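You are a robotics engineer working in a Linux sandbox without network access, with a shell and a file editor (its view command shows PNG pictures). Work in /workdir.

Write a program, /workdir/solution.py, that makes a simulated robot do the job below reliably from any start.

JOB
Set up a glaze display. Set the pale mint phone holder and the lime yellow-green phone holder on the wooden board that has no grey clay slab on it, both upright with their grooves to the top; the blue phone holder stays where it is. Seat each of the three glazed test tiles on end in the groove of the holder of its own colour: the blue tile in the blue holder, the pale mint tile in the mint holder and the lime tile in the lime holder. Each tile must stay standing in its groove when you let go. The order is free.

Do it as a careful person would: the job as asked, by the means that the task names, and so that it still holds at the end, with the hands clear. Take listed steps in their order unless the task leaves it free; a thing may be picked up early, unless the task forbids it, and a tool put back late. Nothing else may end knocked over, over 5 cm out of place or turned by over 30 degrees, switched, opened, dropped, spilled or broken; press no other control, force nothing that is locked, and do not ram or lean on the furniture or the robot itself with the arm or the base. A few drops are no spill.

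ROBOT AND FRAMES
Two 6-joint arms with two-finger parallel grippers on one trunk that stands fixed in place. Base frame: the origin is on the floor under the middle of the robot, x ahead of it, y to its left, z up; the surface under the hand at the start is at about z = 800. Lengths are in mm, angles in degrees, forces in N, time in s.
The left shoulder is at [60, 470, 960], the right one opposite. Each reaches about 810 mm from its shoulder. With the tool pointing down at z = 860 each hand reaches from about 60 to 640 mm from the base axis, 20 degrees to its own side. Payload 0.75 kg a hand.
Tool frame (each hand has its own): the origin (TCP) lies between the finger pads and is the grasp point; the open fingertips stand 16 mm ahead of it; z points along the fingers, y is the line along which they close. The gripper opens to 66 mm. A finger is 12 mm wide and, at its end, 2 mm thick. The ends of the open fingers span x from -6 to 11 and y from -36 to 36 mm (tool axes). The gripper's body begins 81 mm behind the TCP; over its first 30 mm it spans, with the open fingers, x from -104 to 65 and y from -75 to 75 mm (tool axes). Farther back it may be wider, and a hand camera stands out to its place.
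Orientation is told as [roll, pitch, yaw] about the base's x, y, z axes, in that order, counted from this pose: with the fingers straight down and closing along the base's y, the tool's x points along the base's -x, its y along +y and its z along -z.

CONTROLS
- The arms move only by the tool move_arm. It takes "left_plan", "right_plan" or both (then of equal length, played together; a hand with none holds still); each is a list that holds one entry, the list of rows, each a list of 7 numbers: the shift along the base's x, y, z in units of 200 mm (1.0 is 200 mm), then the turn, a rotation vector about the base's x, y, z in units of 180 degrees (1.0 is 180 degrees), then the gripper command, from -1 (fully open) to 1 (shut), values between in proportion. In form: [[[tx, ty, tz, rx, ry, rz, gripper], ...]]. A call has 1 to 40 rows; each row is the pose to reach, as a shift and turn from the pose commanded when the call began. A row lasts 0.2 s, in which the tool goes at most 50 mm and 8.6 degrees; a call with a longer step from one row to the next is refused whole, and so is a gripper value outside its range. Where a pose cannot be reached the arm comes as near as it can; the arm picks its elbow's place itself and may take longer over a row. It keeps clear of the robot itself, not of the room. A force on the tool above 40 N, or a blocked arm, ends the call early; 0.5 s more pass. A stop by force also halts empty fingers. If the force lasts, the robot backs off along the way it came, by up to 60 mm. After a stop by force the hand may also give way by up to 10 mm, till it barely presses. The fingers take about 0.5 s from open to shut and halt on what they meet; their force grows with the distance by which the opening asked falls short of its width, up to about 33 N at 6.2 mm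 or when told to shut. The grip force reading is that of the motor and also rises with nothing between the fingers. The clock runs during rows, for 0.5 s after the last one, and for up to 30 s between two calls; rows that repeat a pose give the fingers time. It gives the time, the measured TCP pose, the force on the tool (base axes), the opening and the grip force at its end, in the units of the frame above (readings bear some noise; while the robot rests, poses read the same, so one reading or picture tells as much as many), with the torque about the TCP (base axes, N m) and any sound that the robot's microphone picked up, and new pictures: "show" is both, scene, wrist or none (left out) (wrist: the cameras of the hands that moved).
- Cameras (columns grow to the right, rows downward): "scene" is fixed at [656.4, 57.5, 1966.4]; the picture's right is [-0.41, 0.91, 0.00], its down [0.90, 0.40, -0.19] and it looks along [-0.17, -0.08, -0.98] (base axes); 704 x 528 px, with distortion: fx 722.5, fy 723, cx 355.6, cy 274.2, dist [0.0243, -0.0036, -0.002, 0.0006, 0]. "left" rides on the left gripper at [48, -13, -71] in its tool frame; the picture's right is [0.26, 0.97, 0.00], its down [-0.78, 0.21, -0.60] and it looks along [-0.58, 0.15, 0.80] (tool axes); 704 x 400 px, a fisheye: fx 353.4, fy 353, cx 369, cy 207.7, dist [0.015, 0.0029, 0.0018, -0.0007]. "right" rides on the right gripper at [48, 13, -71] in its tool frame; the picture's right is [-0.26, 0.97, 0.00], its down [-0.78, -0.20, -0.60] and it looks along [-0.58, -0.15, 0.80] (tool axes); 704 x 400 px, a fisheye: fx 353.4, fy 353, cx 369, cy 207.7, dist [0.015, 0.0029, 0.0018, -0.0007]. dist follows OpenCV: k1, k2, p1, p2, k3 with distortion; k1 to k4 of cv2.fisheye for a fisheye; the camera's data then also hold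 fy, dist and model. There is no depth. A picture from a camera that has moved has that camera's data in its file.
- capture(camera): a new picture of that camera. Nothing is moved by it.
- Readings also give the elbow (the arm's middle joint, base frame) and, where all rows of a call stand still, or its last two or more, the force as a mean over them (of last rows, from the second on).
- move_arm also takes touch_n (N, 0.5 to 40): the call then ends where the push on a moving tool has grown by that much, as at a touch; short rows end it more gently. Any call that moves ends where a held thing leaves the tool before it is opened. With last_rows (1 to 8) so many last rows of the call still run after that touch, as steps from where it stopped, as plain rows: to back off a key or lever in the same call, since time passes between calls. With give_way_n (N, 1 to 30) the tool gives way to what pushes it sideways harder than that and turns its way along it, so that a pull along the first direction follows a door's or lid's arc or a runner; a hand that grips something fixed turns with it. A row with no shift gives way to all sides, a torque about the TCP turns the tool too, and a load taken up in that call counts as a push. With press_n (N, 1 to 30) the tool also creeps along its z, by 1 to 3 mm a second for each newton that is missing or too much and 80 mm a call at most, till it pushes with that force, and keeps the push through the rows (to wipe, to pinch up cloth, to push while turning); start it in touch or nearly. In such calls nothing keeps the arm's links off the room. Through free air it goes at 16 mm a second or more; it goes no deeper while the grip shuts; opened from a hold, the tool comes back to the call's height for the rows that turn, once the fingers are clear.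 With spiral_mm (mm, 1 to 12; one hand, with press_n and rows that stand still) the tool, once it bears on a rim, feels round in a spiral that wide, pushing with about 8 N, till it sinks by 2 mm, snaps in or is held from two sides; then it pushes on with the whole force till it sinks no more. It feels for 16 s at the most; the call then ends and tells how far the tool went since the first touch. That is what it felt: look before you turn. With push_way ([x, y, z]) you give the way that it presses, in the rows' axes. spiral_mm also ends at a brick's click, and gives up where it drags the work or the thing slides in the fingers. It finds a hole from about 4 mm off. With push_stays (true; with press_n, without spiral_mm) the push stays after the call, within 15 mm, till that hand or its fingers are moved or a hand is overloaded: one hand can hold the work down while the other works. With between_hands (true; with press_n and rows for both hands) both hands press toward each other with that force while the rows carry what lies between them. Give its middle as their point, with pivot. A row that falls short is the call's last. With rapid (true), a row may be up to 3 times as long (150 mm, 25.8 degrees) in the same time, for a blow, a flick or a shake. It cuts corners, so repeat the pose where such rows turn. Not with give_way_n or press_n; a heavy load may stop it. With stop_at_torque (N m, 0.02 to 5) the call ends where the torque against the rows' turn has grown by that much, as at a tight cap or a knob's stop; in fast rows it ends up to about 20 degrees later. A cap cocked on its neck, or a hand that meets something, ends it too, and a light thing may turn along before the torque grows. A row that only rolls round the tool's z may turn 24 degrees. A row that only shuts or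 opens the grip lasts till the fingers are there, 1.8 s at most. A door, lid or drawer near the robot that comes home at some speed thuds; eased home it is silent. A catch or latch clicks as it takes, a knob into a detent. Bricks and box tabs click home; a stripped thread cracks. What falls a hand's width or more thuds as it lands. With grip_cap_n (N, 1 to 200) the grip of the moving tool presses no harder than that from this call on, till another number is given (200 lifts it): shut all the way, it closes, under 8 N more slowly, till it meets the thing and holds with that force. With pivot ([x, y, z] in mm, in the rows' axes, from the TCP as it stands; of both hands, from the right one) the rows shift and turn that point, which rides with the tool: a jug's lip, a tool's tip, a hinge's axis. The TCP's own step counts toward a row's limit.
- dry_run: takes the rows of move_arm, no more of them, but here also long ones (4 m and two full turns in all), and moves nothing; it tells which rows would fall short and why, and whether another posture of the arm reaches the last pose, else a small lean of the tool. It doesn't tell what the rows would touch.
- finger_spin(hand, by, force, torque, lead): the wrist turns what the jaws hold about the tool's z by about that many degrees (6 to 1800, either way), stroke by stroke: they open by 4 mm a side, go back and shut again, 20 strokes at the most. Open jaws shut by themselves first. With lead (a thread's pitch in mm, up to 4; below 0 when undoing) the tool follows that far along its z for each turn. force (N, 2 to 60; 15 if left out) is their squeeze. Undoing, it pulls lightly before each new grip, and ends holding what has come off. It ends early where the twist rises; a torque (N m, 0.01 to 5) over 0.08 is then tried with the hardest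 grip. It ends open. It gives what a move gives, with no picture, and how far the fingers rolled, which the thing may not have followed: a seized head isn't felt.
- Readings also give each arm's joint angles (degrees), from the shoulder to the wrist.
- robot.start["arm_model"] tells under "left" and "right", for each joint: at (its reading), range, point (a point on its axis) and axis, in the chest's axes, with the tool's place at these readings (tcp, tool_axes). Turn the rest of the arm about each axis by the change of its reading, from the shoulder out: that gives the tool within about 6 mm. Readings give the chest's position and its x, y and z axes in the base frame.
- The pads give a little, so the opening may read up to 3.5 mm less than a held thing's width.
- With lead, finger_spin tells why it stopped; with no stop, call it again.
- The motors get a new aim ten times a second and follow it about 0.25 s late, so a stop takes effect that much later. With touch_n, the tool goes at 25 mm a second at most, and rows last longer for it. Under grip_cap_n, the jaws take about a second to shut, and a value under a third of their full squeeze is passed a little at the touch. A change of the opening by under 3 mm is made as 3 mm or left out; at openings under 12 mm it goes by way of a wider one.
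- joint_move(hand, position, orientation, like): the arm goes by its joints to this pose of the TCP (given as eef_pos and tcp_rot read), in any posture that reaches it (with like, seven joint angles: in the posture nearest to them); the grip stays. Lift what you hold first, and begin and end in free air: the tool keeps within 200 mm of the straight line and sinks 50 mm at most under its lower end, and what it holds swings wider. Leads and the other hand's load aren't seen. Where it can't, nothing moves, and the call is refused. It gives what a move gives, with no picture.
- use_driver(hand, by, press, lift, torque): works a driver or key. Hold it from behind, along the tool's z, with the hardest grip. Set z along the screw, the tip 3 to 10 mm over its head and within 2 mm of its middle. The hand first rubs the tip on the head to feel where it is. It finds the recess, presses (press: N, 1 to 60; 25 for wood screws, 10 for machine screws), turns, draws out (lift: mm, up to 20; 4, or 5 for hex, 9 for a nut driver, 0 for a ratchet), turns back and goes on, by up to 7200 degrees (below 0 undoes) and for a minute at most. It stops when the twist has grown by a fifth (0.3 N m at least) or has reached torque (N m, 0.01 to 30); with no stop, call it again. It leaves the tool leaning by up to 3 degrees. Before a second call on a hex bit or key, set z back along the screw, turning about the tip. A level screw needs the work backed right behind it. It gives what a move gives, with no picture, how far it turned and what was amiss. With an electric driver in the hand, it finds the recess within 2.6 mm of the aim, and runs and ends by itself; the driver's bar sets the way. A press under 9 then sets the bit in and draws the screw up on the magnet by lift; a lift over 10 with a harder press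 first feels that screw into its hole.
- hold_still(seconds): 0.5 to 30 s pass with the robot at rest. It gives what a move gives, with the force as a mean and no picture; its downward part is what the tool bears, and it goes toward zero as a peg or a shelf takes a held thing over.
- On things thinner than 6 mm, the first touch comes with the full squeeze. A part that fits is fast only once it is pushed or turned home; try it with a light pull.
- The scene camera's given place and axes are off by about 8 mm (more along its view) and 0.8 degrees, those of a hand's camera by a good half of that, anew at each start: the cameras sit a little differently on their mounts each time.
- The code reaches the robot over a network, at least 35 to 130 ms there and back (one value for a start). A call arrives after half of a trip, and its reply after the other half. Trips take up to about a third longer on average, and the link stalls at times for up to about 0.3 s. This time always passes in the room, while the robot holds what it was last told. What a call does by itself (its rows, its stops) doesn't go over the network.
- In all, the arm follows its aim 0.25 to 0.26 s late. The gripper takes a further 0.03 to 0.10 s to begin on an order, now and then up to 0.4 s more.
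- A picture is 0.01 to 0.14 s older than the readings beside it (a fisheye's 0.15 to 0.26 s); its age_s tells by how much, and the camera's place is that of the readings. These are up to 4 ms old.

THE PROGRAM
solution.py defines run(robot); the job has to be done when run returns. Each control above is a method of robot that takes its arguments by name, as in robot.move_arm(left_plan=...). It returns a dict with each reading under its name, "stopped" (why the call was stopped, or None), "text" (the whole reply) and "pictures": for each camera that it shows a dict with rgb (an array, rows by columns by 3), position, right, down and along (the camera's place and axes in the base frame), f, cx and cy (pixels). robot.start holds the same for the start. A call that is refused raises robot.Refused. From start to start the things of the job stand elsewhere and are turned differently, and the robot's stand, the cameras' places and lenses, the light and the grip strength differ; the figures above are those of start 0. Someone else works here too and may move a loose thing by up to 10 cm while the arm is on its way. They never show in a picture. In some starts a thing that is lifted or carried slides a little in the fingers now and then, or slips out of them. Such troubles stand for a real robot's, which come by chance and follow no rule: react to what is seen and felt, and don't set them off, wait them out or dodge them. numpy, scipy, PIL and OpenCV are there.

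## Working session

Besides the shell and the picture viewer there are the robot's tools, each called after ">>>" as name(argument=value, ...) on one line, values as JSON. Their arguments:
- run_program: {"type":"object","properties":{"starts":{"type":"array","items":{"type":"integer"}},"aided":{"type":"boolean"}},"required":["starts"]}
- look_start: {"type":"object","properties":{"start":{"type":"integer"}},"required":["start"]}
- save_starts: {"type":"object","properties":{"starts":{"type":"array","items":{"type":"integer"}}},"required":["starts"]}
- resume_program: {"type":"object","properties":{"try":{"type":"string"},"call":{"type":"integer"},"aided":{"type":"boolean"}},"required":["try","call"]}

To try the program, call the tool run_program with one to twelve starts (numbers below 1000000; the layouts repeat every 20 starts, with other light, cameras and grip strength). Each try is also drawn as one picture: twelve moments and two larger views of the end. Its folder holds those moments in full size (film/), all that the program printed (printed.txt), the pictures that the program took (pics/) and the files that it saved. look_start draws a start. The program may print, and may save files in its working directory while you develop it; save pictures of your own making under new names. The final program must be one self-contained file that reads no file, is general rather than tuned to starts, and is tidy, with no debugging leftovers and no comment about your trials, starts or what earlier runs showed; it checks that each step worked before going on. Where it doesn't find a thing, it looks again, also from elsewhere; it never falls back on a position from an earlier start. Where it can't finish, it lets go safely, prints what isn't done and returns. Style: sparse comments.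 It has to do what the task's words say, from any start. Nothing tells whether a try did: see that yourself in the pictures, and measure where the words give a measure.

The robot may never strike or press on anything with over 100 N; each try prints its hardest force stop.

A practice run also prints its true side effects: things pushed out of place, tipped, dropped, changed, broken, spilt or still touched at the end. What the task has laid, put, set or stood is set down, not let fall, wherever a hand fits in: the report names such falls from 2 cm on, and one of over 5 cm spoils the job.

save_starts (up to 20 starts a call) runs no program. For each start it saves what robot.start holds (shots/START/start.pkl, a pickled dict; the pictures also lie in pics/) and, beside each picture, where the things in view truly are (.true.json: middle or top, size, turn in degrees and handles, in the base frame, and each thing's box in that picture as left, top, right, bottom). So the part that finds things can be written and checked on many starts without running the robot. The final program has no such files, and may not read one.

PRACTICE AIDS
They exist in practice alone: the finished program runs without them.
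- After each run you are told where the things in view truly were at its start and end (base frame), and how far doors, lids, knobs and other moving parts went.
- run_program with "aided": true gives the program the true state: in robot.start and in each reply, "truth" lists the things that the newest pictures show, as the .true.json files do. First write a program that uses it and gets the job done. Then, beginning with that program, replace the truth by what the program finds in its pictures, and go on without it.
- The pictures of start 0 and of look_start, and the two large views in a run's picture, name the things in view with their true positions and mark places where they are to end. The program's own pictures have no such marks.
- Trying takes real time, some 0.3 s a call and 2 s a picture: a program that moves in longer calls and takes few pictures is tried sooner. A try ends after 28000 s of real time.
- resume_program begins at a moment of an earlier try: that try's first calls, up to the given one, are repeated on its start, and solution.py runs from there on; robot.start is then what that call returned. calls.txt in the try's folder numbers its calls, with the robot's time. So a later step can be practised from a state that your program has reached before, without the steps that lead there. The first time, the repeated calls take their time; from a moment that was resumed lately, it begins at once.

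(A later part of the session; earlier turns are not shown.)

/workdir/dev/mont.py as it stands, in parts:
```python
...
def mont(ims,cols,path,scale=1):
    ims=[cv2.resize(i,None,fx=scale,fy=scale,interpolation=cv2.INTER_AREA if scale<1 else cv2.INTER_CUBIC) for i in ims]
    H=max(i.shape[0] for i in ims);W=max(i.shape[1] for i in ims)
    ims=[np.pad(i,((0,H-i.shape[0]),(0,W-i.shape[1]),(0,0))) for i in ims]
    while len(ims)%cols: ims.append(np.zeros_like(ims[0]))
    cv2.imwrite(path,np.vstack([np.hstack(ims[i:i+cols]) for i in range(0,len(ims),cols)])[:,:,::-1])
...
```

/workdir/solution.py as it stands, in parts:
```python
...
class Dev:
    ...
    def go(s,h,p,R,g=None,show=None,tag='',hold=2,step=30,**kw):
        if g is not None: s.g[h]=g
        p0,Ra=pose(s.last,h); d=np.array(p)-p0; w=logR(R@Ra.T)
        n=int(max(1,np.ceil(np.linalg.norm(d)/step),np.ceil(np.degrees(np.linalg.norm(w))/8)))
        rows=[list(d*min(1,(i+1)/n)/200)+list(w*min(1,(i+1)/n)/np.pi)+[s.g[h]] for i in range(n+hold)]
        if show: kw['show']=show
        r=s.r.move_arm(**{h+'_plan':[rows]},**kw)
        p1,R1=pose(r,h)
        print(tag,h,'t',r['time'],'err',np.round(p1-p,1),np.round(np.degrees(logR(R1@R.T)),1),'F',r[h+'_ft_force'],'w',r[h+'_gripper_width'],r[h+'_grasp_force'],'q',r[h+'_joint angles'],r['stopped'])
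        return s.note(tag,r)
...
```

View /workdir/view/a.png

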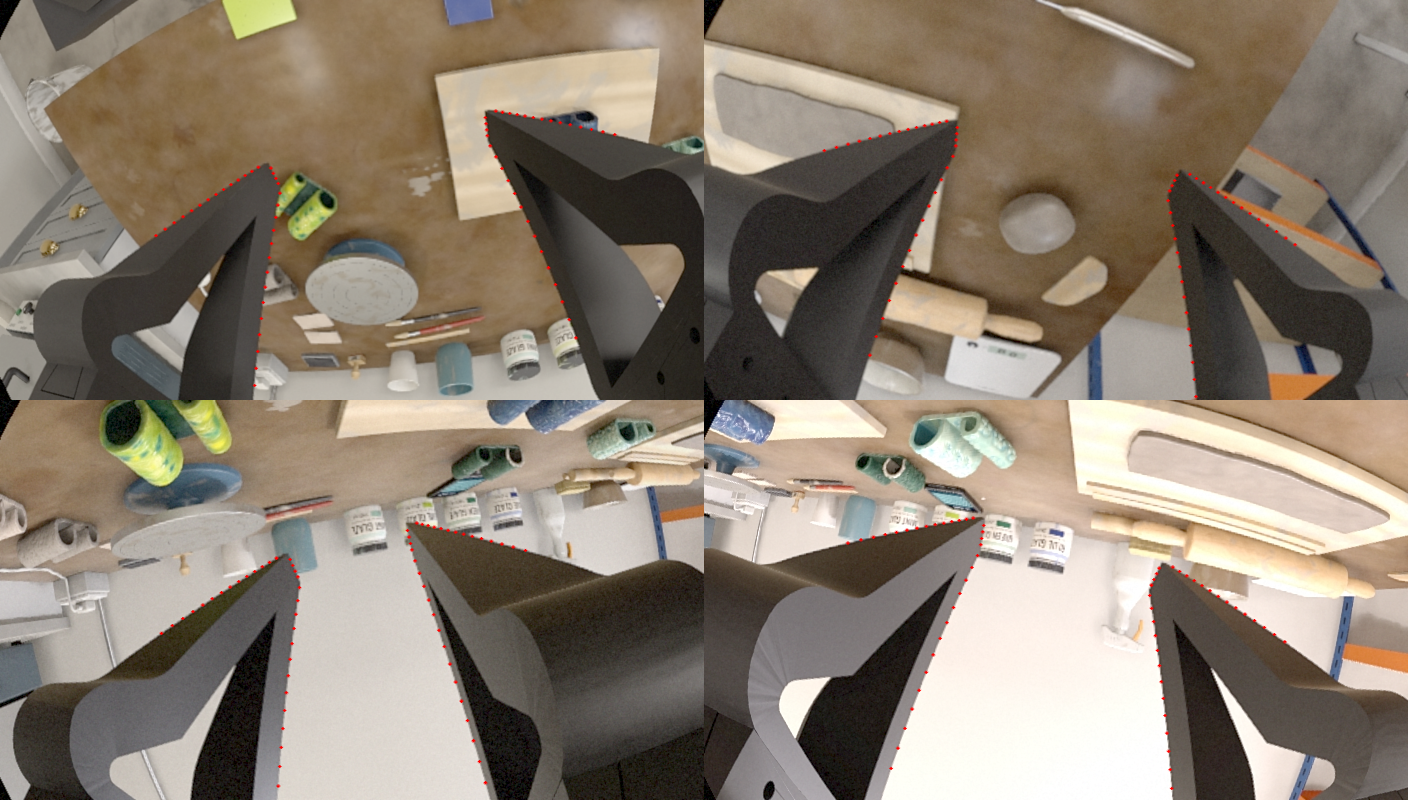

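```bash
cd /workdir; cat > dev/col.py <<'E'
from gt import *
import json
from collections import defaultdict
np.set_printoptions(suppress=True,linewidth=200,precision=2)
S=defaultdict(list)
for s in range(20):
    st=pickle.load(open(f'shots/{s}/start.pkl','rb')); p=st['pictures']['scene']; im=p['rgb'].astype(float)
    for t in json.load(open(f'shots/{s}/pics/000_scene.true.json'))['things']:
        if 'box' not in t: continue
        l,tp,r,b=t['box']; cx,cy=(l+r)//2,(tp+b)//2; k=max(3,min(r-l,b-tp)//(4 if 'board' in t['name'] or 'holder' in t['name'] else 6))
        if not(k<cx<704-k and k<cy<528-k): continue
        c=np.median(im[cy-k:cy+k,cx-k:cx+k].reshape(-1,3),0); S[t['name']].append(c)
    for h in('scene','left','right'):
        im=st['pictures'][h]['rgb'].astype(float)+10; u=np.log(im[...,1]/im[...,0]); v=np.log(im[...,2]/im[...,1])
        m=(u<-.15)&(v<-.25)&(im[...,0]>60)&(im[...,0]<190); S['table '+h].append(np.median(im[m],0)-10)
for k,v in S.items():
    v=np.array(v); a=v+10; u=np.log(a[:,1]/a[:,0]); w=np.log(a[:,2]/a[:,1]); pc=lambda x:np.percentile(x,[0,15,50,85,100])
    print(k,len(v),'G',pc(v[:,1]).astype(int),'u',pc(u),'v',pc(w))
P=[pickle.load(open(f'shots/{s}/start.pkl','rb'))['pictures'] for s in range(20)]
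mont([lab(P[s][h]['rgb'],s) for s in range(0,20) for h in('right',)],4,'view/a.png',.5)
E
python3 dev/col.py
```

```text
mint phone holder 20 G [113 144 161 177 194] u [0.17 0.18 0.2  0.25 0.27] v [-0.2  -0.17 -0.15 -0.12 -0.09]
lime green phone holder 20 G [ 88 114 130 155 190] u [0.03 0.11 0.16 0.2  0.22] v [-1.15 -0.89 -0.71 -0.52 -0.48]
blue test tile 20 G [ 50  62  72 102 115] u [0.   0.04 0.16 0.2  0.33] v [0.2  0.29 0.52 0.56 0.66]
mint test tile 20 G [202 203 222 234 255] u [0.17 0.19 0.2  0.23 0.26] v [-0.15 -0.14 -0.12 -0.09 -0.05]
lime test tile 20 G [194 206 215 228 254] u [-0.01  0.07  0.09  0.13  0.15] v [-1.3  -1.24 -1.13 -0.93 -0.04]
clay slab 11 G [127 134 148 164 192] u [-0.09 -0.09 -0.05 -0.03  0.01] v [-0.12 -0.11 -0.08 -0.03 -0.  ]
blue phone holder 20 G [38 47 53 64 81] u [0.14 0.21 0.33 0.38 0.47] v [0.19 0.24 0.3  0.35 0.39]
ware board 20 G [149 158 172 181 197] u [-0.15 -0.12 -0.11 -0.08 -0.06] v [-0.25 -0.24 -0.21 -0.18 -0.15]
slab board 12 G [136 139 165 202 202] u [-0.13 -0.12 -0.08 -0.04  0.01] v [-0.25 -0.21 -0.1  -0.05 -0.03]
table scene 20 G [66 67 73 78 89] u [-0.32 -0.3  -0.28 -0.23 -0.23] v [-0.51 -0.48 -0.45 -0.39 -0.37]
table left 20 G [59 65 71 77 90] u [-0.36 -0.3  -0.29 -0.26 -0.24] v [-0.49 -0.47 -0.42 -0.38 -0.36]
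table right 20 G [ 65  69  76  83 102] u [-0.33 -0.32 -0.28 -0.25 -0.23] v [-0.49 -0.48 -0.44 -0.39 -0.38]
slab guide stick 1 G [182 182 182 182 182] u [-0.12 -0.12 -0.12 -0.12 -0.12] v [-0.15 -0.15 -0.15 -0.15 -0.15]
banding wheel 6 G [160 191 208 231 255] u [-0.06 -0.05 -0.04 -0.02  0.  ] v [-0.12 -0.12 -0.1  -0.06 -0.05]
banding wheel base 3 G [ 74 121 232 235 236] u [-0.12 -0.09 -0.03 -0.03 -0.02] v [-0.12 -0.11 -0.09 -0.06 -0.04]
bisque phone holder 1 G [130 130 130 130 130] u [-0.11 -0.11 -0.11 -0.11 -0.11] v [-0.15 -0.15 -0.15 -0.15 -0.15]
needle tool 4 G [ 64  68  89 127 146] u [-0.26 -0.23 -0.17 -0.11 -0.07] v [-0.34 -0.3  -0.24 -0.15 -0.08]
clay lump 2 G [109 112 119 126 130] u [-0.1  -0.09 -0.08 -0.07 -0.06] v [-0.16 -0.15 -0.12 -0.09 -0.08]
wooden pottery rib 1 G [151 151 151 151 151] u [-0.16 -0.16 -0.16 -0.16 -0.16] v [-0.28 -0.28 -0.28 -0.28 -0.28]
```

View /workdir/view/a.png

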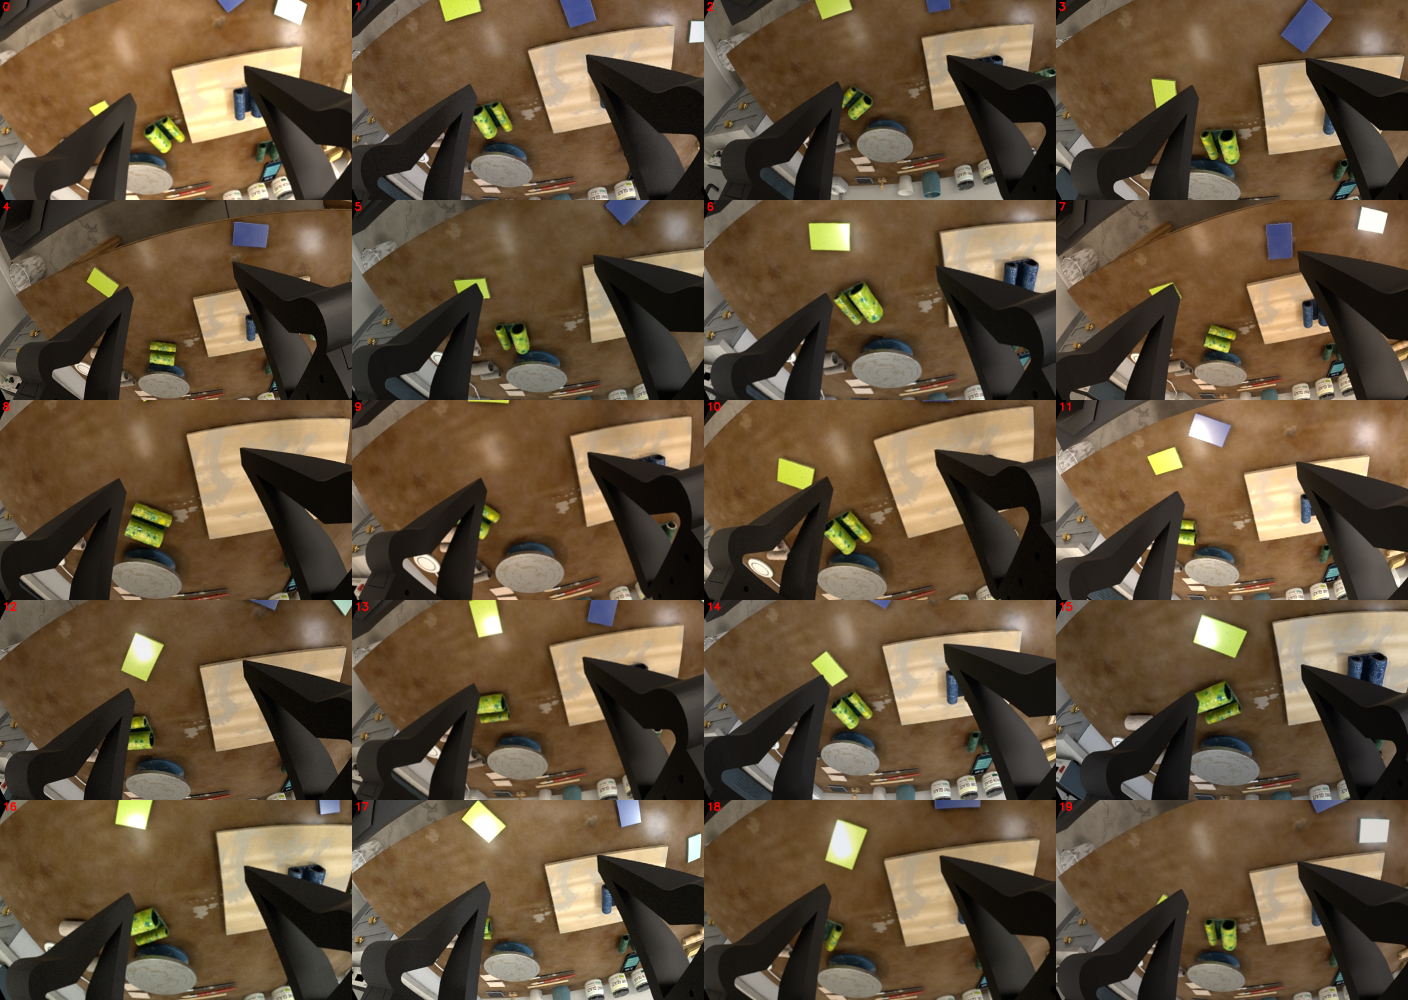

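View /workdir/view/m4.png

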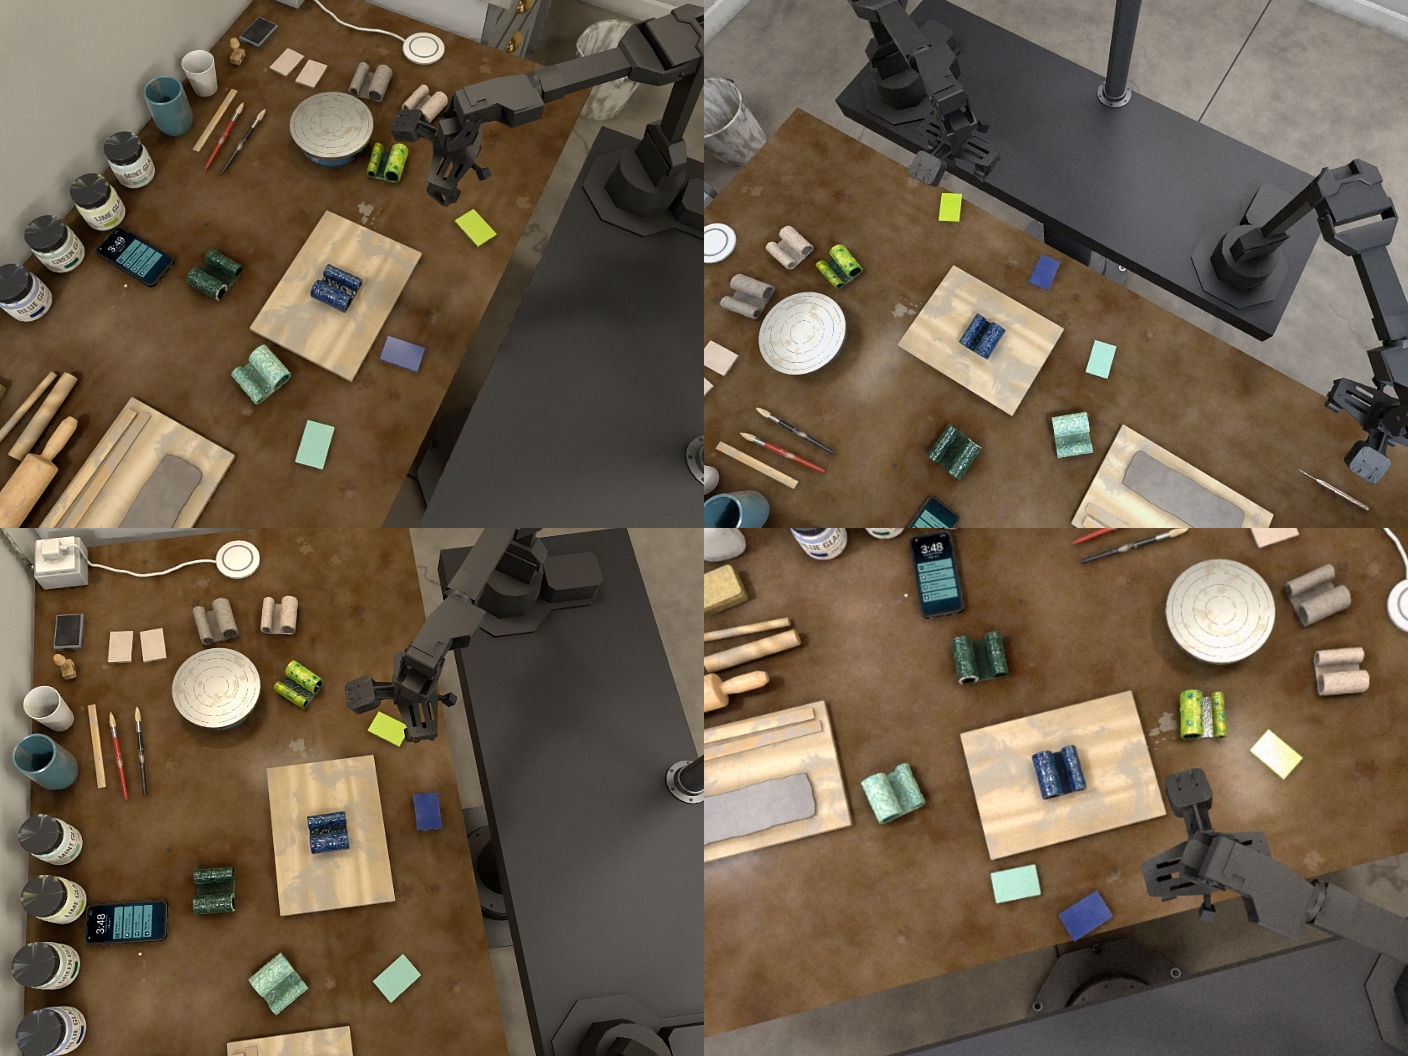

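```bash
cd /workdir; mkdir -p src; cat > src/a_geometry.py <<'E'
"""Glaze display: two phone holders go onto the bare board, then each tile into its holder.

The arms are soft and their readings are off, so every grasp and every set-down is steered by
the hand's camera. Outlines of solid models are fitted to the pictures, and one Kalman filter
holds the places of the things, the cameras' mounts and the errors of the arms.
Units: mm and radians. Poses are 4 x 4 matrices.
"""
import itertools

import cv2
import numpy as np
from scipy.spatial import ConvexHull
from scipy.spatial.transform import Rotation

DEG = np.pi / 180
X, Y, Z = np.eye(3)
TABLE = 800.0
BOARD_SIZE = (220.0, 300.0, 12.0)
TILE_SIZE = (75.0, 50.0, 7.0)
OPENING = 66.0
FINGERTIP = np.array([3.4, 0.0, 16.0])
HANDS = ("right", "left")
COLOURS = ("blue", "lime", "mint")

# Holders across their grooves: the rolls as (from x, to x, height), the floor's height, the length.
HOLDERS = {
    "blue": dict(big=(-38.0, -3.0, 36.0), small=(13.0, 38.0, 29.0), floor=5.0, length=75.0),
    "lime": dict(big=(-38.0, -2.0, 41.0), small=(16.0, 38.0, 26.0), floor=5.0, length=76.0),
    "mint": dict(big=(-41.0, 0.0, 40.0), small=(16.0, 41.0, 27.0), floor=6.0, length=74.0),
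}


class Trouble(Exception):
    """A step did not work."""


# ---------------------------------------------------------------- geometry

def turn(vector):
    return cv2.Rodrigues(np.asarray(vector, float))[0]


def turn_vector(matrix):
    return Rotation.from_matrix(matrix[:3, :3]).as_rotvec()


def frame(position=(0, 0, 0), axes=np.eye(3)):
    pose = np.eye(4)
    pose[:3, :3], pose[:3, 3] = axes, position
    return pose


def inverse(pose):
    return frame(-pose[:3, :3].T @ pose[:3, 3], pose[:3, :3].T)


def place(pose, points):
    return np.asarray(points, float) @ pose[:3, :3].T + pose[:3, 3]


def nudged(pose, change):
    """The pose shifted by change[:3] and turned about its own origin by change[3:]."""
    return frame(pose[:3, 3] + change[:3], turn(change[3:]) @ pose[:3, :3])


def shifted(pose, shift):
    return frame(pose[:3, 3] + shift, pose[:3, :3])


def difference(pose, other):
    return np.r_[pose[:3, 3] - other[:3, 3], turn_vector(pose[:3, :3] @ other[:3, :3].T)]


def flat_pose(x, y, z, yaw):
    return frame((x, y, z), turn(Z * yaw))


def yaw_of(pose):
    return np.arctan2(pose[1, 0], pose[0, 0])


def unit(vectors):
    return vectors / (np.linalg.norm(vectors, axis=-1, keepdims=True) + 1e-12)


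def twists(origin, axes=np.eye(3)):
    """Motions (velocity at the base origin, spin) for shifts along and turns about the axes."""
    return np.block([[axes, np.cross(origin, axes.T).T], [np.zeros((3, 3)), axes]])


class Solid:
    """A convex body."""

    def __init__(self, points):
        hull = ConvexHull(points)
        self.points, self.planes = hull.points, hull.equations
        self.middle = self.points.mean(0)
        edges = [(*np.delete(corners, k), face, other)
                 for face, corners in enumerate(hull.simplices)
                 for k, other in enumerate(hull.neighbors[face]) if other > face]
        self.edges = np.array(edges)

    def outline(self, eye):
        """Both ends of the edges that bound the body as seen from the eye."""
        facing = self.planes[:, :3] @ eye + self.planes[:, 3] > 0
        edges = self.edges[facing[self.edges[:, 2]] != facing[self.edges[:, 3]]]
        return self.points[edges[:, 0]], self.points[edges[:, 1]]

    def distance(self, points):
        """A lower bound of the distance to the points; negative inside."""
        return (points @ self.planes[:, :3].T + self.planes[:, 3]).max(1)


def box(xs, ys, zs):
    return Solid(list(itertools.product(xs, ys, zs)))


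def holder_solids(big, small, floor, length):
    ends = (-length / 2, length / 2)
    angles = np.arange(20) * np.pi / 10
    solids = []
    for start, end, height in (big, small):
        xs = (start + end) / 2 + (end - start) / 2 * np.cos(angles)
        zs = height / 2 * (1 + np.sin(angles))
        solids.append(Solid([(x, y, z) for x, z in zip(xs, zs) for y in ends]))
    return solids + [box((big[0] + 11, small[1] - 7), ends, (0, floor))]


def finger_solids(side):
    """A finger's wedge and its rounded root, in tool axes, when the gripper is shut."""
    wedge = [(-1.6, 0.1, 16), (8.4, 0.1, 16), (-1.6, 1.9, 16), (8.4, 1.9, 16),
             (-21.7, 5.6, -40.7), (-21.7, 26.7, -40.7), (19.8, 5.6, -40.7), (19.8, 26.7, -40.7)]
    root = [(x, y, z) for x, z in ((15, -26), (29, -38), (36, -52), (30, -75), (-30, -75), (-20, -45))
            for y in (6.0, 30.0)]
    return [Solid(np.array(points) * (1, side, 1)) for points in (wedge, root)]
E
cat > src/b_vision.py <<'E'


# ---------------------------------------------------------------- pictures

def soft(value, width):
    return np.clip(value / width, -1, 1)


class Picture:
    """A camera picture with its lens and, for each kind of thing, a score from -1 to 1 per pixel."""

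    def __init__(self, data):
        self.data = data
        self.rgb = cv2.GaussianBlur(data["rgb"].astype(np.float32), (0, 0), 0.7)
        self.size = self.rgb.shape[:2]
        red, green, blue = np.moveaxis(cv2.GaussianBlur(self.rgb, (0, 0), 0.7) + 10, 2, 0)
        u, v = np.log(green / red), np.log(blue / green)
        brown = (u < -0.2) & (v < -0.3) & (red > 50) & (red < 220)
        level = np.median(green[brown]) if brown.mean() > 0.02 else 0.45 * np.percentile(green, 80)
        light = np.log(green / level)
        white = np.minimum(soft(blue - min(2.3 * level, 232), 12), soft(u + v + 0.16, 0.05))
        self.scores = {
            "blue": soft(u + v - 0.08, 0.15),
            "lime": np.minimum(soft(u - 0.25 * v - 0.12, 0.08), soft(0.12 - v, 0.1)),
            "mint": np.minimum.reduce([soft(u + 0.3 * v, 0.06), soft(0.15 - v, 0.1),
                                       soft(light + 0.35 - 2 * np.maximum(u - 0.25, 0), 0.2)]),
            "wood": np.minimum(soft(light - 0.38, 0.15), soft(0.06 - u, 0.04)),
            "finger": np.minimum(soft(0.25 - light, 0.3), soft(0.36 - np.abs(u + v), 0.15)),
        }
        self.hues = {
            "blue": soft(v - 0.12, 0.1),
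            "lime": np.minimum(soft(u + 0.1, 0.08), soft(-v - 0.45, 0.15)),
            "mint": np.minimum.reduce([soft(u - 0.07, 0.05), soft(0.13 - np.abs(v + 0.14), 0.06)
                                       + 0.5, soft(light - 0.15, 0.2)]),
        }
        self.glare = white
        self.bare = (u + v < -0.25) & (np.abs(light) < 0.45) & (u < -0.1)

    def project(self, points):
        """Pixels of points given in the camera's axes."""
        lens, k = self.data, self.data["dist"]
        x, y, z = np.moveaxis(points, -1, 0)
        if lens["model"] == "fisheye":
            radius = np.hypot(x, y) + 1e-9
            angle = np.minimum(np.arctan2(radius, z), 1.7)
            scale = angle * np.polyval([k[3], k[2], k[1], k[0], 1], angle ** 2) / radius
            x, y = x * scale, y * scale
        else:
            x, y = x / z, y / z
            r2 = x * x + y * y
            scale = np.polyval([k[4], k[1], k[0], 1], r2)
            x, y = (x * scale + 2 * k[2] * x * y + k[3] * (r2 + 2 * x * x),
                    y * scale + k[2] * (r2 + 2 * y * y) + 2 * k[3] * x * y)
        return np.stack([lens["f"] * x + lens["cx"], lens["fy"] * y + lens["cy"]], -1)

    def trace(self, starts, ends, spacing):
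        """Points along edges (camera's axes), some pixels apart, with the edges' directions."""
        lengths = np.linalg.norm(unit(starts) - unit(ends), axis=1) * self.data["f"] + 1e-9
        run = np.cumsum(lengths)
        marks = np.arange(spacing / 2, lengths.sum(), spacing)
        index = np.searchsorted(run, marks)
        share = (1 - (run[index] - marks) / lengths[index])[:, None]
        return starts[index] * (1 - share) + ends[index] * share, unit(ends - starts)[index]

    def cover(self, solids, pose, mask=None):
        """Mask of the pixels that the solids cover; the pose is in the camera's axes."""
        mask = np.zeros(self.size, np.uint8) if mask is None else mask
        for solid in solids:
            starts, ends = (place(pose, p) for p in solid.outline(inverse(pose)[:3, 3]))
            if len(starts) == 0 or starts[:, 2].max() < 5:
                continue
            rim = np.vstack([starts, ends, self.trace(starts, ends, 12)[0]])
            middle = unit(unit(rim).mean(0))
            first = unit(np.cross(middle, Y))
            order = np.argsort(np.arctan2(rim @ np.cross(middle, first), rim @ first))
            cv2.fillPoly(mask, [np.round(self.project(rim[order]) * 8).astype(np.int32)], 1, shift=3)
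        return mask

    def contour(self, thing, pose):
        """Points on a thing's outline: place, outward direction, pixel, normal, pixels per mm."""
        eye = inverse(pose)[:3, 3]
        points, outward, along = [], [], []
        for solid in thing.solids:
            starts, ends = (place(pose, p) for p in thing.edges(solid, eye, self.data["f"]))
            spots, tangents = self.trace(starts, ends, thing.spacing)
            normals = unit(np.cross(spots, tangents))
            points.append(spots)
            along.append(tangents)
            outward.append(normals * -np.sign(normals @ place(pose, solid.middle))[:, None])
        points, outward, along = np.vstack(points), np.vstack(outward), np.vstack(along)
        pixels = self.project(points)
        normals = unit(self.project(points + 0.1 * along) - pixels)[:, ::-1] * (1, -1)
        gains = ((self.project(points + 0.1 * outward) - pixels) * normals).sum(1) / 0.1
        normals *= np.sign(gains)[:, None]
        keep = (points[:, 2] > 5) & (pixels > 3).all(1) & (pixels < np.array(self.size[::-1]) - 4).all(1)
        if len(thing.solids) > 1 and keep.any():
            keep &= sample(self.cover(thing.solids, pose), (pixels + 2.5 * normals)[None])[0] == 0
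        return points[keep], outward[keep], pixels[keep], normals[keep], np.abs(gains[keep])

    def edges_near(self, score, pixels, normals, reach):
        """How far along each normal the score steps down, and whether such a step was seen.

        A score of exactly 0 marks a pixel that tells nothing.
        """
        span = int(np.clip(reach / 2, 4, 12))
        steps = np.arange(-reach - span, reach + span + 1)
        profile = sample(score, pixels[:, None] + normals[:, None] * steps[:, None])
        sums = np.cumsum(np.pad(profile, ((0, 0), (1, 0))), 1)
        at = np.arange(span, len(steps) - span)
        inner = (sums[:, at] - sums[:, at - span]) / span
        outer = (sums[:, at + span + 1] - sums[:, at + 1]) / span
        merit = np.minimum(inner, 0.7) + np.minimum(-outer, 0.7) + 0.5 * (inner - outer)
        best = (merit - 0.3 * (steps[at] / reach) ** 2).argmax(1)
        rows = np.arange(len(best))
        seen = (inner[rows, best] > 0.25) & (outer[rows, best] < -0.25)
        fine = steps[at][best][:, None] + np.arange(-2.5, 2.6, 0.25)
        colours = sample(self.rgb, pixels[:, None] + normals[:, None] * fine[..., None])
        slope = ((colours[:, 4:] - colours[:, :-4]) ** 2).sum(2) + 1e-6
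        weights = (slope / slope.max(1, keepdims=True)) ** 3
        return (weights * fine[:, 2:-2]).sum(1) / weights.sum(1), seen


def sample(image, pixels):
    pixels = pixels.astype(np.float32)
    return cv2.remap(image, pixels[..., 0], pixels[..., 1], cv2.INTER_LINEAR)


def grown(mask, pixels):
    return cv2.dilate(mask, cv2.getStructuringElement(cv2.MORPH_ELLIPSE, (2 * pixels + 1,) * 2))


class Thing:
    """A solid model whose pose, in the base frame or in a hand, is part of the filter's state."""

    def __init__(self, kind, colour, solids, roughness, spacing=4):
        self.kind, self.colour, self.solids = kind, colour, solids
        self.roughness, self.spacing = roughness, spacing
        self.name = f"{colour} {kind}"
        self.points = np.vstack([solid.points for solid in solids])
        self.size = np.ptp(self.points, axis=0)
        self.origin, self.hand, self.state = None, None, None

    def edges(self, solid, eye, focal):
        if self.kind != "board":
            return solid.outline(eye)
        # The board's sides may be lit or dark, so only top edges with no side in view are used.
        corners = np.array([(1, 1, 2), (-1, 1, 2), (-1, -1, 2), (1, -1, 2)]) * self.size / 2
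        outward = np.array([Y, -X, -Y, X])
        beyond = ((eye - corners) * outward).sum(1)
        clean = focal * self.size[2] * beyond / (beyond ** 2 + eye[2] ** 2) < 2.5
        return corners[clean], np.roll(corners, -1, 0)[clean]

    def score(self, picture):
        score = picture.scores[self.colour]
        return np.maximum(score, 0.6 * picture.glare) if self.kind == "tile" else score
E
cat > src/c_arm.py <<'E'


# ---------------------------------------------------------------- arms

DOWN = np.diag([-1.0, 1.0, -1.0])
JOINTS = [0, 1, 3, 4, 5, 6]


def tool_pose(reply, hand):
    axes = Rotation.from_euler("xyz", reply[f"{hand}_tcp_rot"], degrees=True).as_matrix()
    return frame(reply[f"{hand}_eef_pos"], axes @ DOWN)


class Linkage:
    """Kinematics of a six-joint arm with a ball wrist."""

    def __init__(self, start, hand):
        model = start["arm_model"][hand]
        chest = frame(start["chest position"], np.array(start["chest axes"]).T)
        self.limits = np.radians(model["range"])[JOINTS]
        self.points = place(chest, model["point"])[JOINTS]
        self.axes = unit(np.array(model["axis"])[JOINTS] @ chest[:3, :3].T)
        self.tool = chest @ frame(model["tcp"], Rotation.from_matrix(np.array(model["tool_axes"]).T).as_matrix())
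        tool, points, axes = self.forward(-np.radians(model["at"])[JOINTS])
        # With all joints at zero, forearm and hand point straight up.
        self.axes = np.round(axes)
        self.signs = self.axes.sum(1)
        self.shoulder = points[1]
        self.upper = (points[2] - points[1]) * (1, 0, 1)
        self.forearm = np.linalg.norm(points[4] - points[2])
        self.hand_length = np.linalg.norm(tool[:3, 3] - points[4])
        elbow = self.shoulder + self.upper
        wrist = elbow + Z * self.forearm
        self.points = np.array([self.shoulder, self.shoulder, elbow, wrist, wrist, wrist])
        self.tool = frame(wrist + Z * self.hand_length, np.round(tool[:3, :3]))

    def forward(self, angles):
        """The tool's pose, and a point on and the direction of each joint's axis."""
        motion, points, axes = np.eye(4), [], []
        for point, axis, angle in zip(self.points, self.axes, angles):
            points.append(place(motion, point))
            axes.append(motion[:3, :3] @ axis)
            rotation = turn(axis * angle)
            motion = motion @ frame(point - rotation @ point, rotation)
        return motion @ self.tool, np.array(points), np.array(axes)

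    def solve(self, pose):
        """Joint angles for a tool pose, with the elbow up and the wrist bent down; None if too far."""
        wrist = pose[:3, 3] - self.hand_length * pose[:3, 2] - self.shoulder
        upper, distance = np.linalg.norm(self.upper), np.linalg.norm(wrist)
        cosine = (distance ** 2 - upper ** 2 - self.forearm ** 2) / (2 * upper * self.forearm)
        if abs(cosine) > 1:
            return None
        bend, crook = np.arccos(cosine), np.arctan2(self.upper[0], self.upper[2])
        swing = np.arctan2(wrist[1], wrist[0])
        lean = (np.arctan2(np.hypot(wrist[0], wrist[1]), wrist[2]) - crook
                - np.arctan2(self.forearm * np.sin(bend), upper + self.forearm * cosine))
        rest = (turn(Z * swing) @ turn(Y * (lean + bend + crook))).T @ pose[:3, :3] @ self.tool[:3, :3].T
        return self.signs * (swing, lean, bend + crook, np.arctan2(rest[1, 2], rest[0, 2]),
                             np.arccos(np.clip(rest[2, 2], -1, 1)), np.arctan2(rest[2, 1], -rest[2, 0]))

    def loads(self, angles):
        """Rough gravity torque on each joint, N m."""
        tool, points, axes = self.forward(angles)
        masses = ((1, 0.8, (points[1] + points[2]) / 2), (2, 0.8, (points[2] + points[4]) / 2),
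                  (5, 0.75, place(tool, (-10, 0, -120))))
        moments = [sum(mass * np.cross(middle - points[joint], -Z) for last, mass, middle in masses
                       if last >= joint) for joint in range(6)]
        return (np.array(moments) * axes).sum(1) * 9.81e-3
E
cat > src/d_world.py <<'E'


# ---------------------------------------------------------------- what is where

def spreads(shift, angle):
    return np.r_[np.broadcast_to(shift, 3), np.broadcast_to(angle, 3) * DEG]


LOOSE = spreads((25, 25, 0.2), (0.15, 0.15, 20))
WOBBLE = spreads(3.0, 0.6)


class World:
    """Kalman filter over the things' poses, the cameras' mounts and the arms' errors."""

    def __init__(self, start, arms):
        self.arms = arms
        self.mean, self.covariance = np.zeros(0), np.zeros((0, 0))
        self.mounts, self.mount_state, self.arm_state, self.wobble, self.seen_at = {}, {}, {}, {}, {}
        for name, data in start["pictures"].items():
            axes = np.column_stack([data["right"], data["down"], data["along"]])
            pose = frame(data["position"], Rotation.from_matrix(axes).as_matrix())
            if name in arms:
                self.mounts[name] = inverse(tool_pose(start, name)) @ pose
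                self.mount_state[name] = self.add_state(spreads(4.5, 0.35))
                offsets, sags = np.array([0.7, 1.5, 2, 2.5, 3, 3]), np.array([0, 0.15, 0.3, 1.5, 1.5, 0])
                self.arm_state[name] = self.add_state(np.r_[offsets * DEG, sags * DEG, 8, 8, 8])
                self.wobble[name] = self.add_state(WOBBLE)
                self.seen_at[name] = arms[name].angles
            else:
                self.mounts[name] = pose
                self.mount_state[name] = self.add_state(spreads((8, 8, 15), 0.6))
        length, width, thickness = np.array(TILE_SIZE) / 2
        tile = [box((-length, length), (-width, width), (-thickness, thickness))]
        depth, breadth, height = BOARD_SIZE
        board = [box((-depth / 2, depth / 2), (-breadth / 2, breadth / 2), (0, height))]
        self.board = Thing("board", "wood", board, 0.3, spacing=8)
        self.tiles = {colour: Thing("tile", colour, tile, 0.25) for colour in COLOURS}
        self.holders = {colour: Thing("holder", colour, holder_solids(**HOLDERS[colour]), 0.7)
                        for colour in COLOURS}
        self.things = [self.board, *self.holders.values(), *self.tiles.values()]
        for thing in self.things:
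            thing.state = self.add_state(LOOSE)
        self.fingers = {side: finger_solids(side) for side in (1, -1)}

    def add_state(self, spread):
        old = len(self.mean)
        self.mean = np.r_[self.mean, np.zeros(len(spread))]
        self.covariance = np.pad(self.covariance, (0, len(spread)))
        state = np.arange(old, len(self.mean))
        self.covariance[state, state] = np.square(spread) + 1e-12
        return state

    def put(self, thing, pose, spread=LOOSE, hand=None):
        """Starts a thing's pose afresh; for a held thing it is given in the hand's axes."""
        thing.origin, thing.hand = pose, hand
        self.mean[thing.state] = 0
        self.covariance[thing.state, :] = self.covariance[:, thing.state] = 0
        self.covariance[thing.state, thing.state] = spread ** 2

    def doubt(self, thing, spread):
        self.covariance[thing.state, thing.state] += spread ** 2

    def own_pose(self, thing):
        return nudged(thing.origin, self.mean[thing.state])

    def pose(self, thing):
        pose = self.own_pose(thing)
        return self.hand_pose(thing.hand) @ pose if thing.hand else pose

    def joint_errors(self, hand, angles):
        errors = self.mean[self.arm_state[hand]]
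        return errors[:6] + errors[6:12] * self.arms[hand].linkage.loads(angles)

    def tool_error(self, hand, angles):
        kept = self.likeness(hand, angles)
        return kept * self.mean[self.wobble[hand]] + np.r_[self.mean[self.arm_state[hand][12:]], 0, 0, 0]

    def likeness(self, hand, angles):
        """How much of the unexplained error at the last picture still holds in this posture."""
        apart = np.linalg.norm((angles - self.seen_at[hand]) * (1, 1, 0.6, 0.6, 0.6, 0.4))
        return np.exp(-(apart / (35 * DEG)) ** 1.5)

    def hand_pose(self, hand, angles=None):
        """Where the tool truly is at these joint readings."""
        arm = self.arms[hand]
        angles = arm.angles if angles is None else angles
        pose = arm.linkage.forward(angles + self.joint_errors(hand, angles))[0]
        return nudged(pose, self.tool_error(hand, angles))

    def angles_for(self, hand, pose):
        """The joint readings at which the tool truly has this pose; None out of reach."""
        linkage = self.arms[hand].linkage
        angles = linkage.solve(shifted(pose, -self.mean[self.arm_state[hand][12:]]))
        for _ in range(2):
            if angles is None:
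                return None
            true = linkage.solve(nudged(pose, -self.tool_error(hand, angles)))
            angles = None if true is None else true - self.joint_errors(hand, angles)
        return angles

    def camera_pose(self, camera):
        mount = nudged(self.mounts[camera], self.mean[self.mount_state[camera]])
        return self.hand_pose(camera) @ mount if camera in self.arms else mount

    def motions(self, state, origin, hand):
        """How a body that stands in the room or rides on a hand moves with each state."""
        result = np.zeros((6, len(self.mean)))
        carrier = np.eye(4)
        if hand:
            arm = self.arms[hand]
            carrier = self.hand_pose(hand)
            _, points, axes = arm.linkage.forward(arm.angles)
            joints = np.vstack([np.cross(points, axes).T, axes.T])
            result[:, self.arm_state[hand]] = np.hstack(
                [joints, joints * arm.linkage.loads(arm.angles), np.eye(6)[:, :3]])
            result[:, self.wobble[hand]] = twists(carrier[:3, 3])
        if state is not None:
            result[:, state] = twists(origin, carrier[:3, :3])
        return result

    def advance(self, hand):
        angles, state = self.arms[hand].angles, self.wobble[hand]
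        kept = min(self.likeness(hand, angles), 0.995)
        self.mean[state] *= kept
        self.covariance[state, :] *= kept
        self.covariance[:, state] *= kept
        self.covariance[state, state] += (1 - kept ** 2) * WOBBLE ** 2
        self.seen_at[hand] = angles

    def finger_things(self, hand):
        things = []
        for side, solids in self.fingers.items():
            finger = Thing("wedge", "finger", solids[:1], 0.1, spacing=8)
            finger.origin, finger.hand = frame(Y * side * self.arms[hand].width / 2), hand
            things.append(finger)
        return things

    def hidden(self, picture, camera, but):
        """Mask of the pixels where the fingers or other known things are in the way."""
        view = inverse(self.camera_pose(camera))
        mask = np.zeros(picture.size, np.uint8)
        for thing in self.things:
            if thing.origin is not None and thing is not but and thing is not self.board:
                picture.cover(thing.solids, view @ self.pose(thing), mask)
        if camera in self.arms:
            for side, solids in self.fingers.items():
                pose = view @ self.hand_pose(camera) @ frame(Y * side * self.arms[camera].width / 2)
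                picture.cover(solids, pose, mask)
        return grown(mask, 3 if camera in self.arms else 1)

    def fit(self, picture, camera, things, reach, scores=None):
        """Fits the things' outlines to the picture, starting `reach` pixels off at the most.

        Updates the filter, and returns for each thing the share of its outline that was found.
        """
        prior, prior_information = self.mean.copy(), np.linalg.inv(self.covariance)
        view = self.camera_pose(camera)
        moves = self.motions(self.mount_state[camera], view[:3, 3], camera if camera in self.arms else None)
        relative = [self.motions(thing.state, self.pose(thing)[:3, 3], thing.hand) - moves for thing in things]
        reaches = [int(r) for r in reach * 0.62 ** np.arange(8) if r > 4] + [4, 3, 3]
        for reach in reaches:
            view = self.camera_pose(camera)
            slopes, offsets, noises, owners, counts = [], [], [], [], []
            for number, thing in enumerate(things):
                mask = self.hidden(picture, camera, thing)
                points, outward, pixels, normals, gains = picture.contour(thing, inverse(view) @ self.pose(thing))
                counts.append(0)
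                if len(points) == 0:
                    continue
                offset, seen = picture.edges_near(thing.score(picture) * (mask == 0), pixels, normals, reach)
                sides = pixels + np.array([-3, 3])[:, None, None] * normals
                counts[-1] = int((sample(mask, sides).max(0) == 0).sum())
                points, outward = place(view, points), outward @ view[:3, :3].T
                slope = gains[:, None] * np.hstack([outward, np.cross(points, outward)]) @ relative[number]
                slopes.append(slope[seen])
                offsets.append(offset[seen])
                noises.append(np.hypot(0.6, gains[seen] * thing.roughness))
                owners.append(np.full(seen.sum(), number))
            if not slopes:
                return np.zeros(len(things)), np.zeros(len(things))
            slopes, offsets, noises, owners = map(np.concatenate, (slopes, offsets, noises, owners))
            # Neighbouring points share their errors, so a thing counts as a limited number of them.
            shares = np.minimum(1, 30 / np.bincount(owners, minlength=1).clip(1))[owners]
            step = np.zeros(len(prior))
            for scale in (reach / 2, reach / 4, reach / 6):
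                misses = offsets - slopes @ step
                weights = shares / noises ** 2 / (1 + (misses / np.maximum(scale, 1.5 * noises)) ** 2) ** 2
                weights /= max(1, reach / 6) ** 2
                information = prior_information + slopes.T @ (slopes * weights[:, None])
                step = np.linalg.solve(information, slopes.T @ (weights * offsets)
                                       + prior_information @ (prior - self.mean))
            self.mean = self.mean + step
        covariance = np.linalg.inv(information)
        self.covariance = (covariance + covariance.T) / 2
        close = np.abs(offsets - slopes @ step) < np.maximum(1.5, 2 * noises)
        found = np.bincount(owners[close], minlength=len(things))
        return np.minimum(found / np.maximum(counts, 1), 1), found
E
cat > dev/build.py <<'E'
import glob,sys
src=''.join(open(f).read() for f in sorted(glob.glob('/workdir/src/*.py')))
extra=''.join('\n\n'+open(f).read() for f in sys.argv[1:])
open('/workdir/solution.py','w').write(src+extra)
open('/workdir/dev/S.py','w').write(src)
E
python3 dev/build.py
cat > dev/t1.py <<'E'
import sys; sys.path.insert(0,'dev')
from S import *; import pickle; from mont import *
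np.set_printoptions(suppress=True,linewidth=200,precision=2)
L=pickle.load(open('runs/004_start1/log.pkl','rb'))
for h in HANDS:
    K=Linkage(L[0][1],h); print(K.axes.tolist(),K.shoulder,K.upper,K.forearm,K.hand_length,K.tool[:3,:3].tolist())
    E=[];F=[]
    for t,r in L:
        q=np.radians(r[h+'_joint angles'])[JOINTS]; T=tool_pose(r,h); E.append(difference(K.forward(q)[0],T)); F.append(K.solve(T)-q)
    print(np.abs(E).max(0),np.mean(E,0),np.degrees(np.median(np.abs(F),0)),np.degrees(np.abs(F).max(0)))
ims=[]
for t,i,h in(('v',41,'right'),('v',57,'right'),('v',90,'left')):
    p=Picture(L[i][1]['pictures'][h]); ims.append(p.data['rgb'])
    c={41:'lime',57:'blue',90:'mint'}[i]
    for s in(p.scores[c],p.scores['wood'],p.scores['finger']): ims.append(np.repeat(((s+1)*127).astype(np.uint8)[...,None],3,2))
mont(ims,4,'view/a.png',.5)
E
python3 dev/t1.py
```

```text
[[0.0, 0.0, 1.0], [0.0, 1.0, 0.0], [0.0, 1.0, 0.0], [-0.0, -0.0, 1.0], [0.0, 1.0, -0.0], [-0.0, 0.0, 1.0]] [  60. -470.  960.] [ 59.57   0.   300.05] 300.0073665762232 199.8164235130142 [[1.0, -0.0, -0.0], [0.0, 1.0, 0.0], [0.0, -0.0, 1.0]]
[0.66 0.66 0.75 0.   0.   0.  ] [ 0.03  0.01 -0.06 -0.    0.    0.  ] [0.02 0.03 0.04 0.06 0.06 0.09] [  0.08   0.25   0.46 180.07 185.58 180.15]
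[[0.0, 0.0, -1.0], [-0.0, 1.0, 0.0], [-0.0, 1.0, -0.0], [0.0, 0.0, -1.0], [-0.0, 1.0, 0.0], [0.0, 0.0, -1.0]] [ 60. 470. 960.] [ 59.54  -0.   300.  ] 300.0482128369596 199.74617577747358 [[1.0, 0.0, -0.0], [-0.0, 1.0, -0.0], [0.0, 0.0, 1.0]]
[0.37 0.6  0.98 0.   0.   0.  ] [ 0.07 -0.03 -0.01  0.    0.   -0.  ] [  0.02   0.04   0.04 179.86  23.39 179.9 ] [  0.15   0.12   0.16 180.7   24.08 180.63]
```

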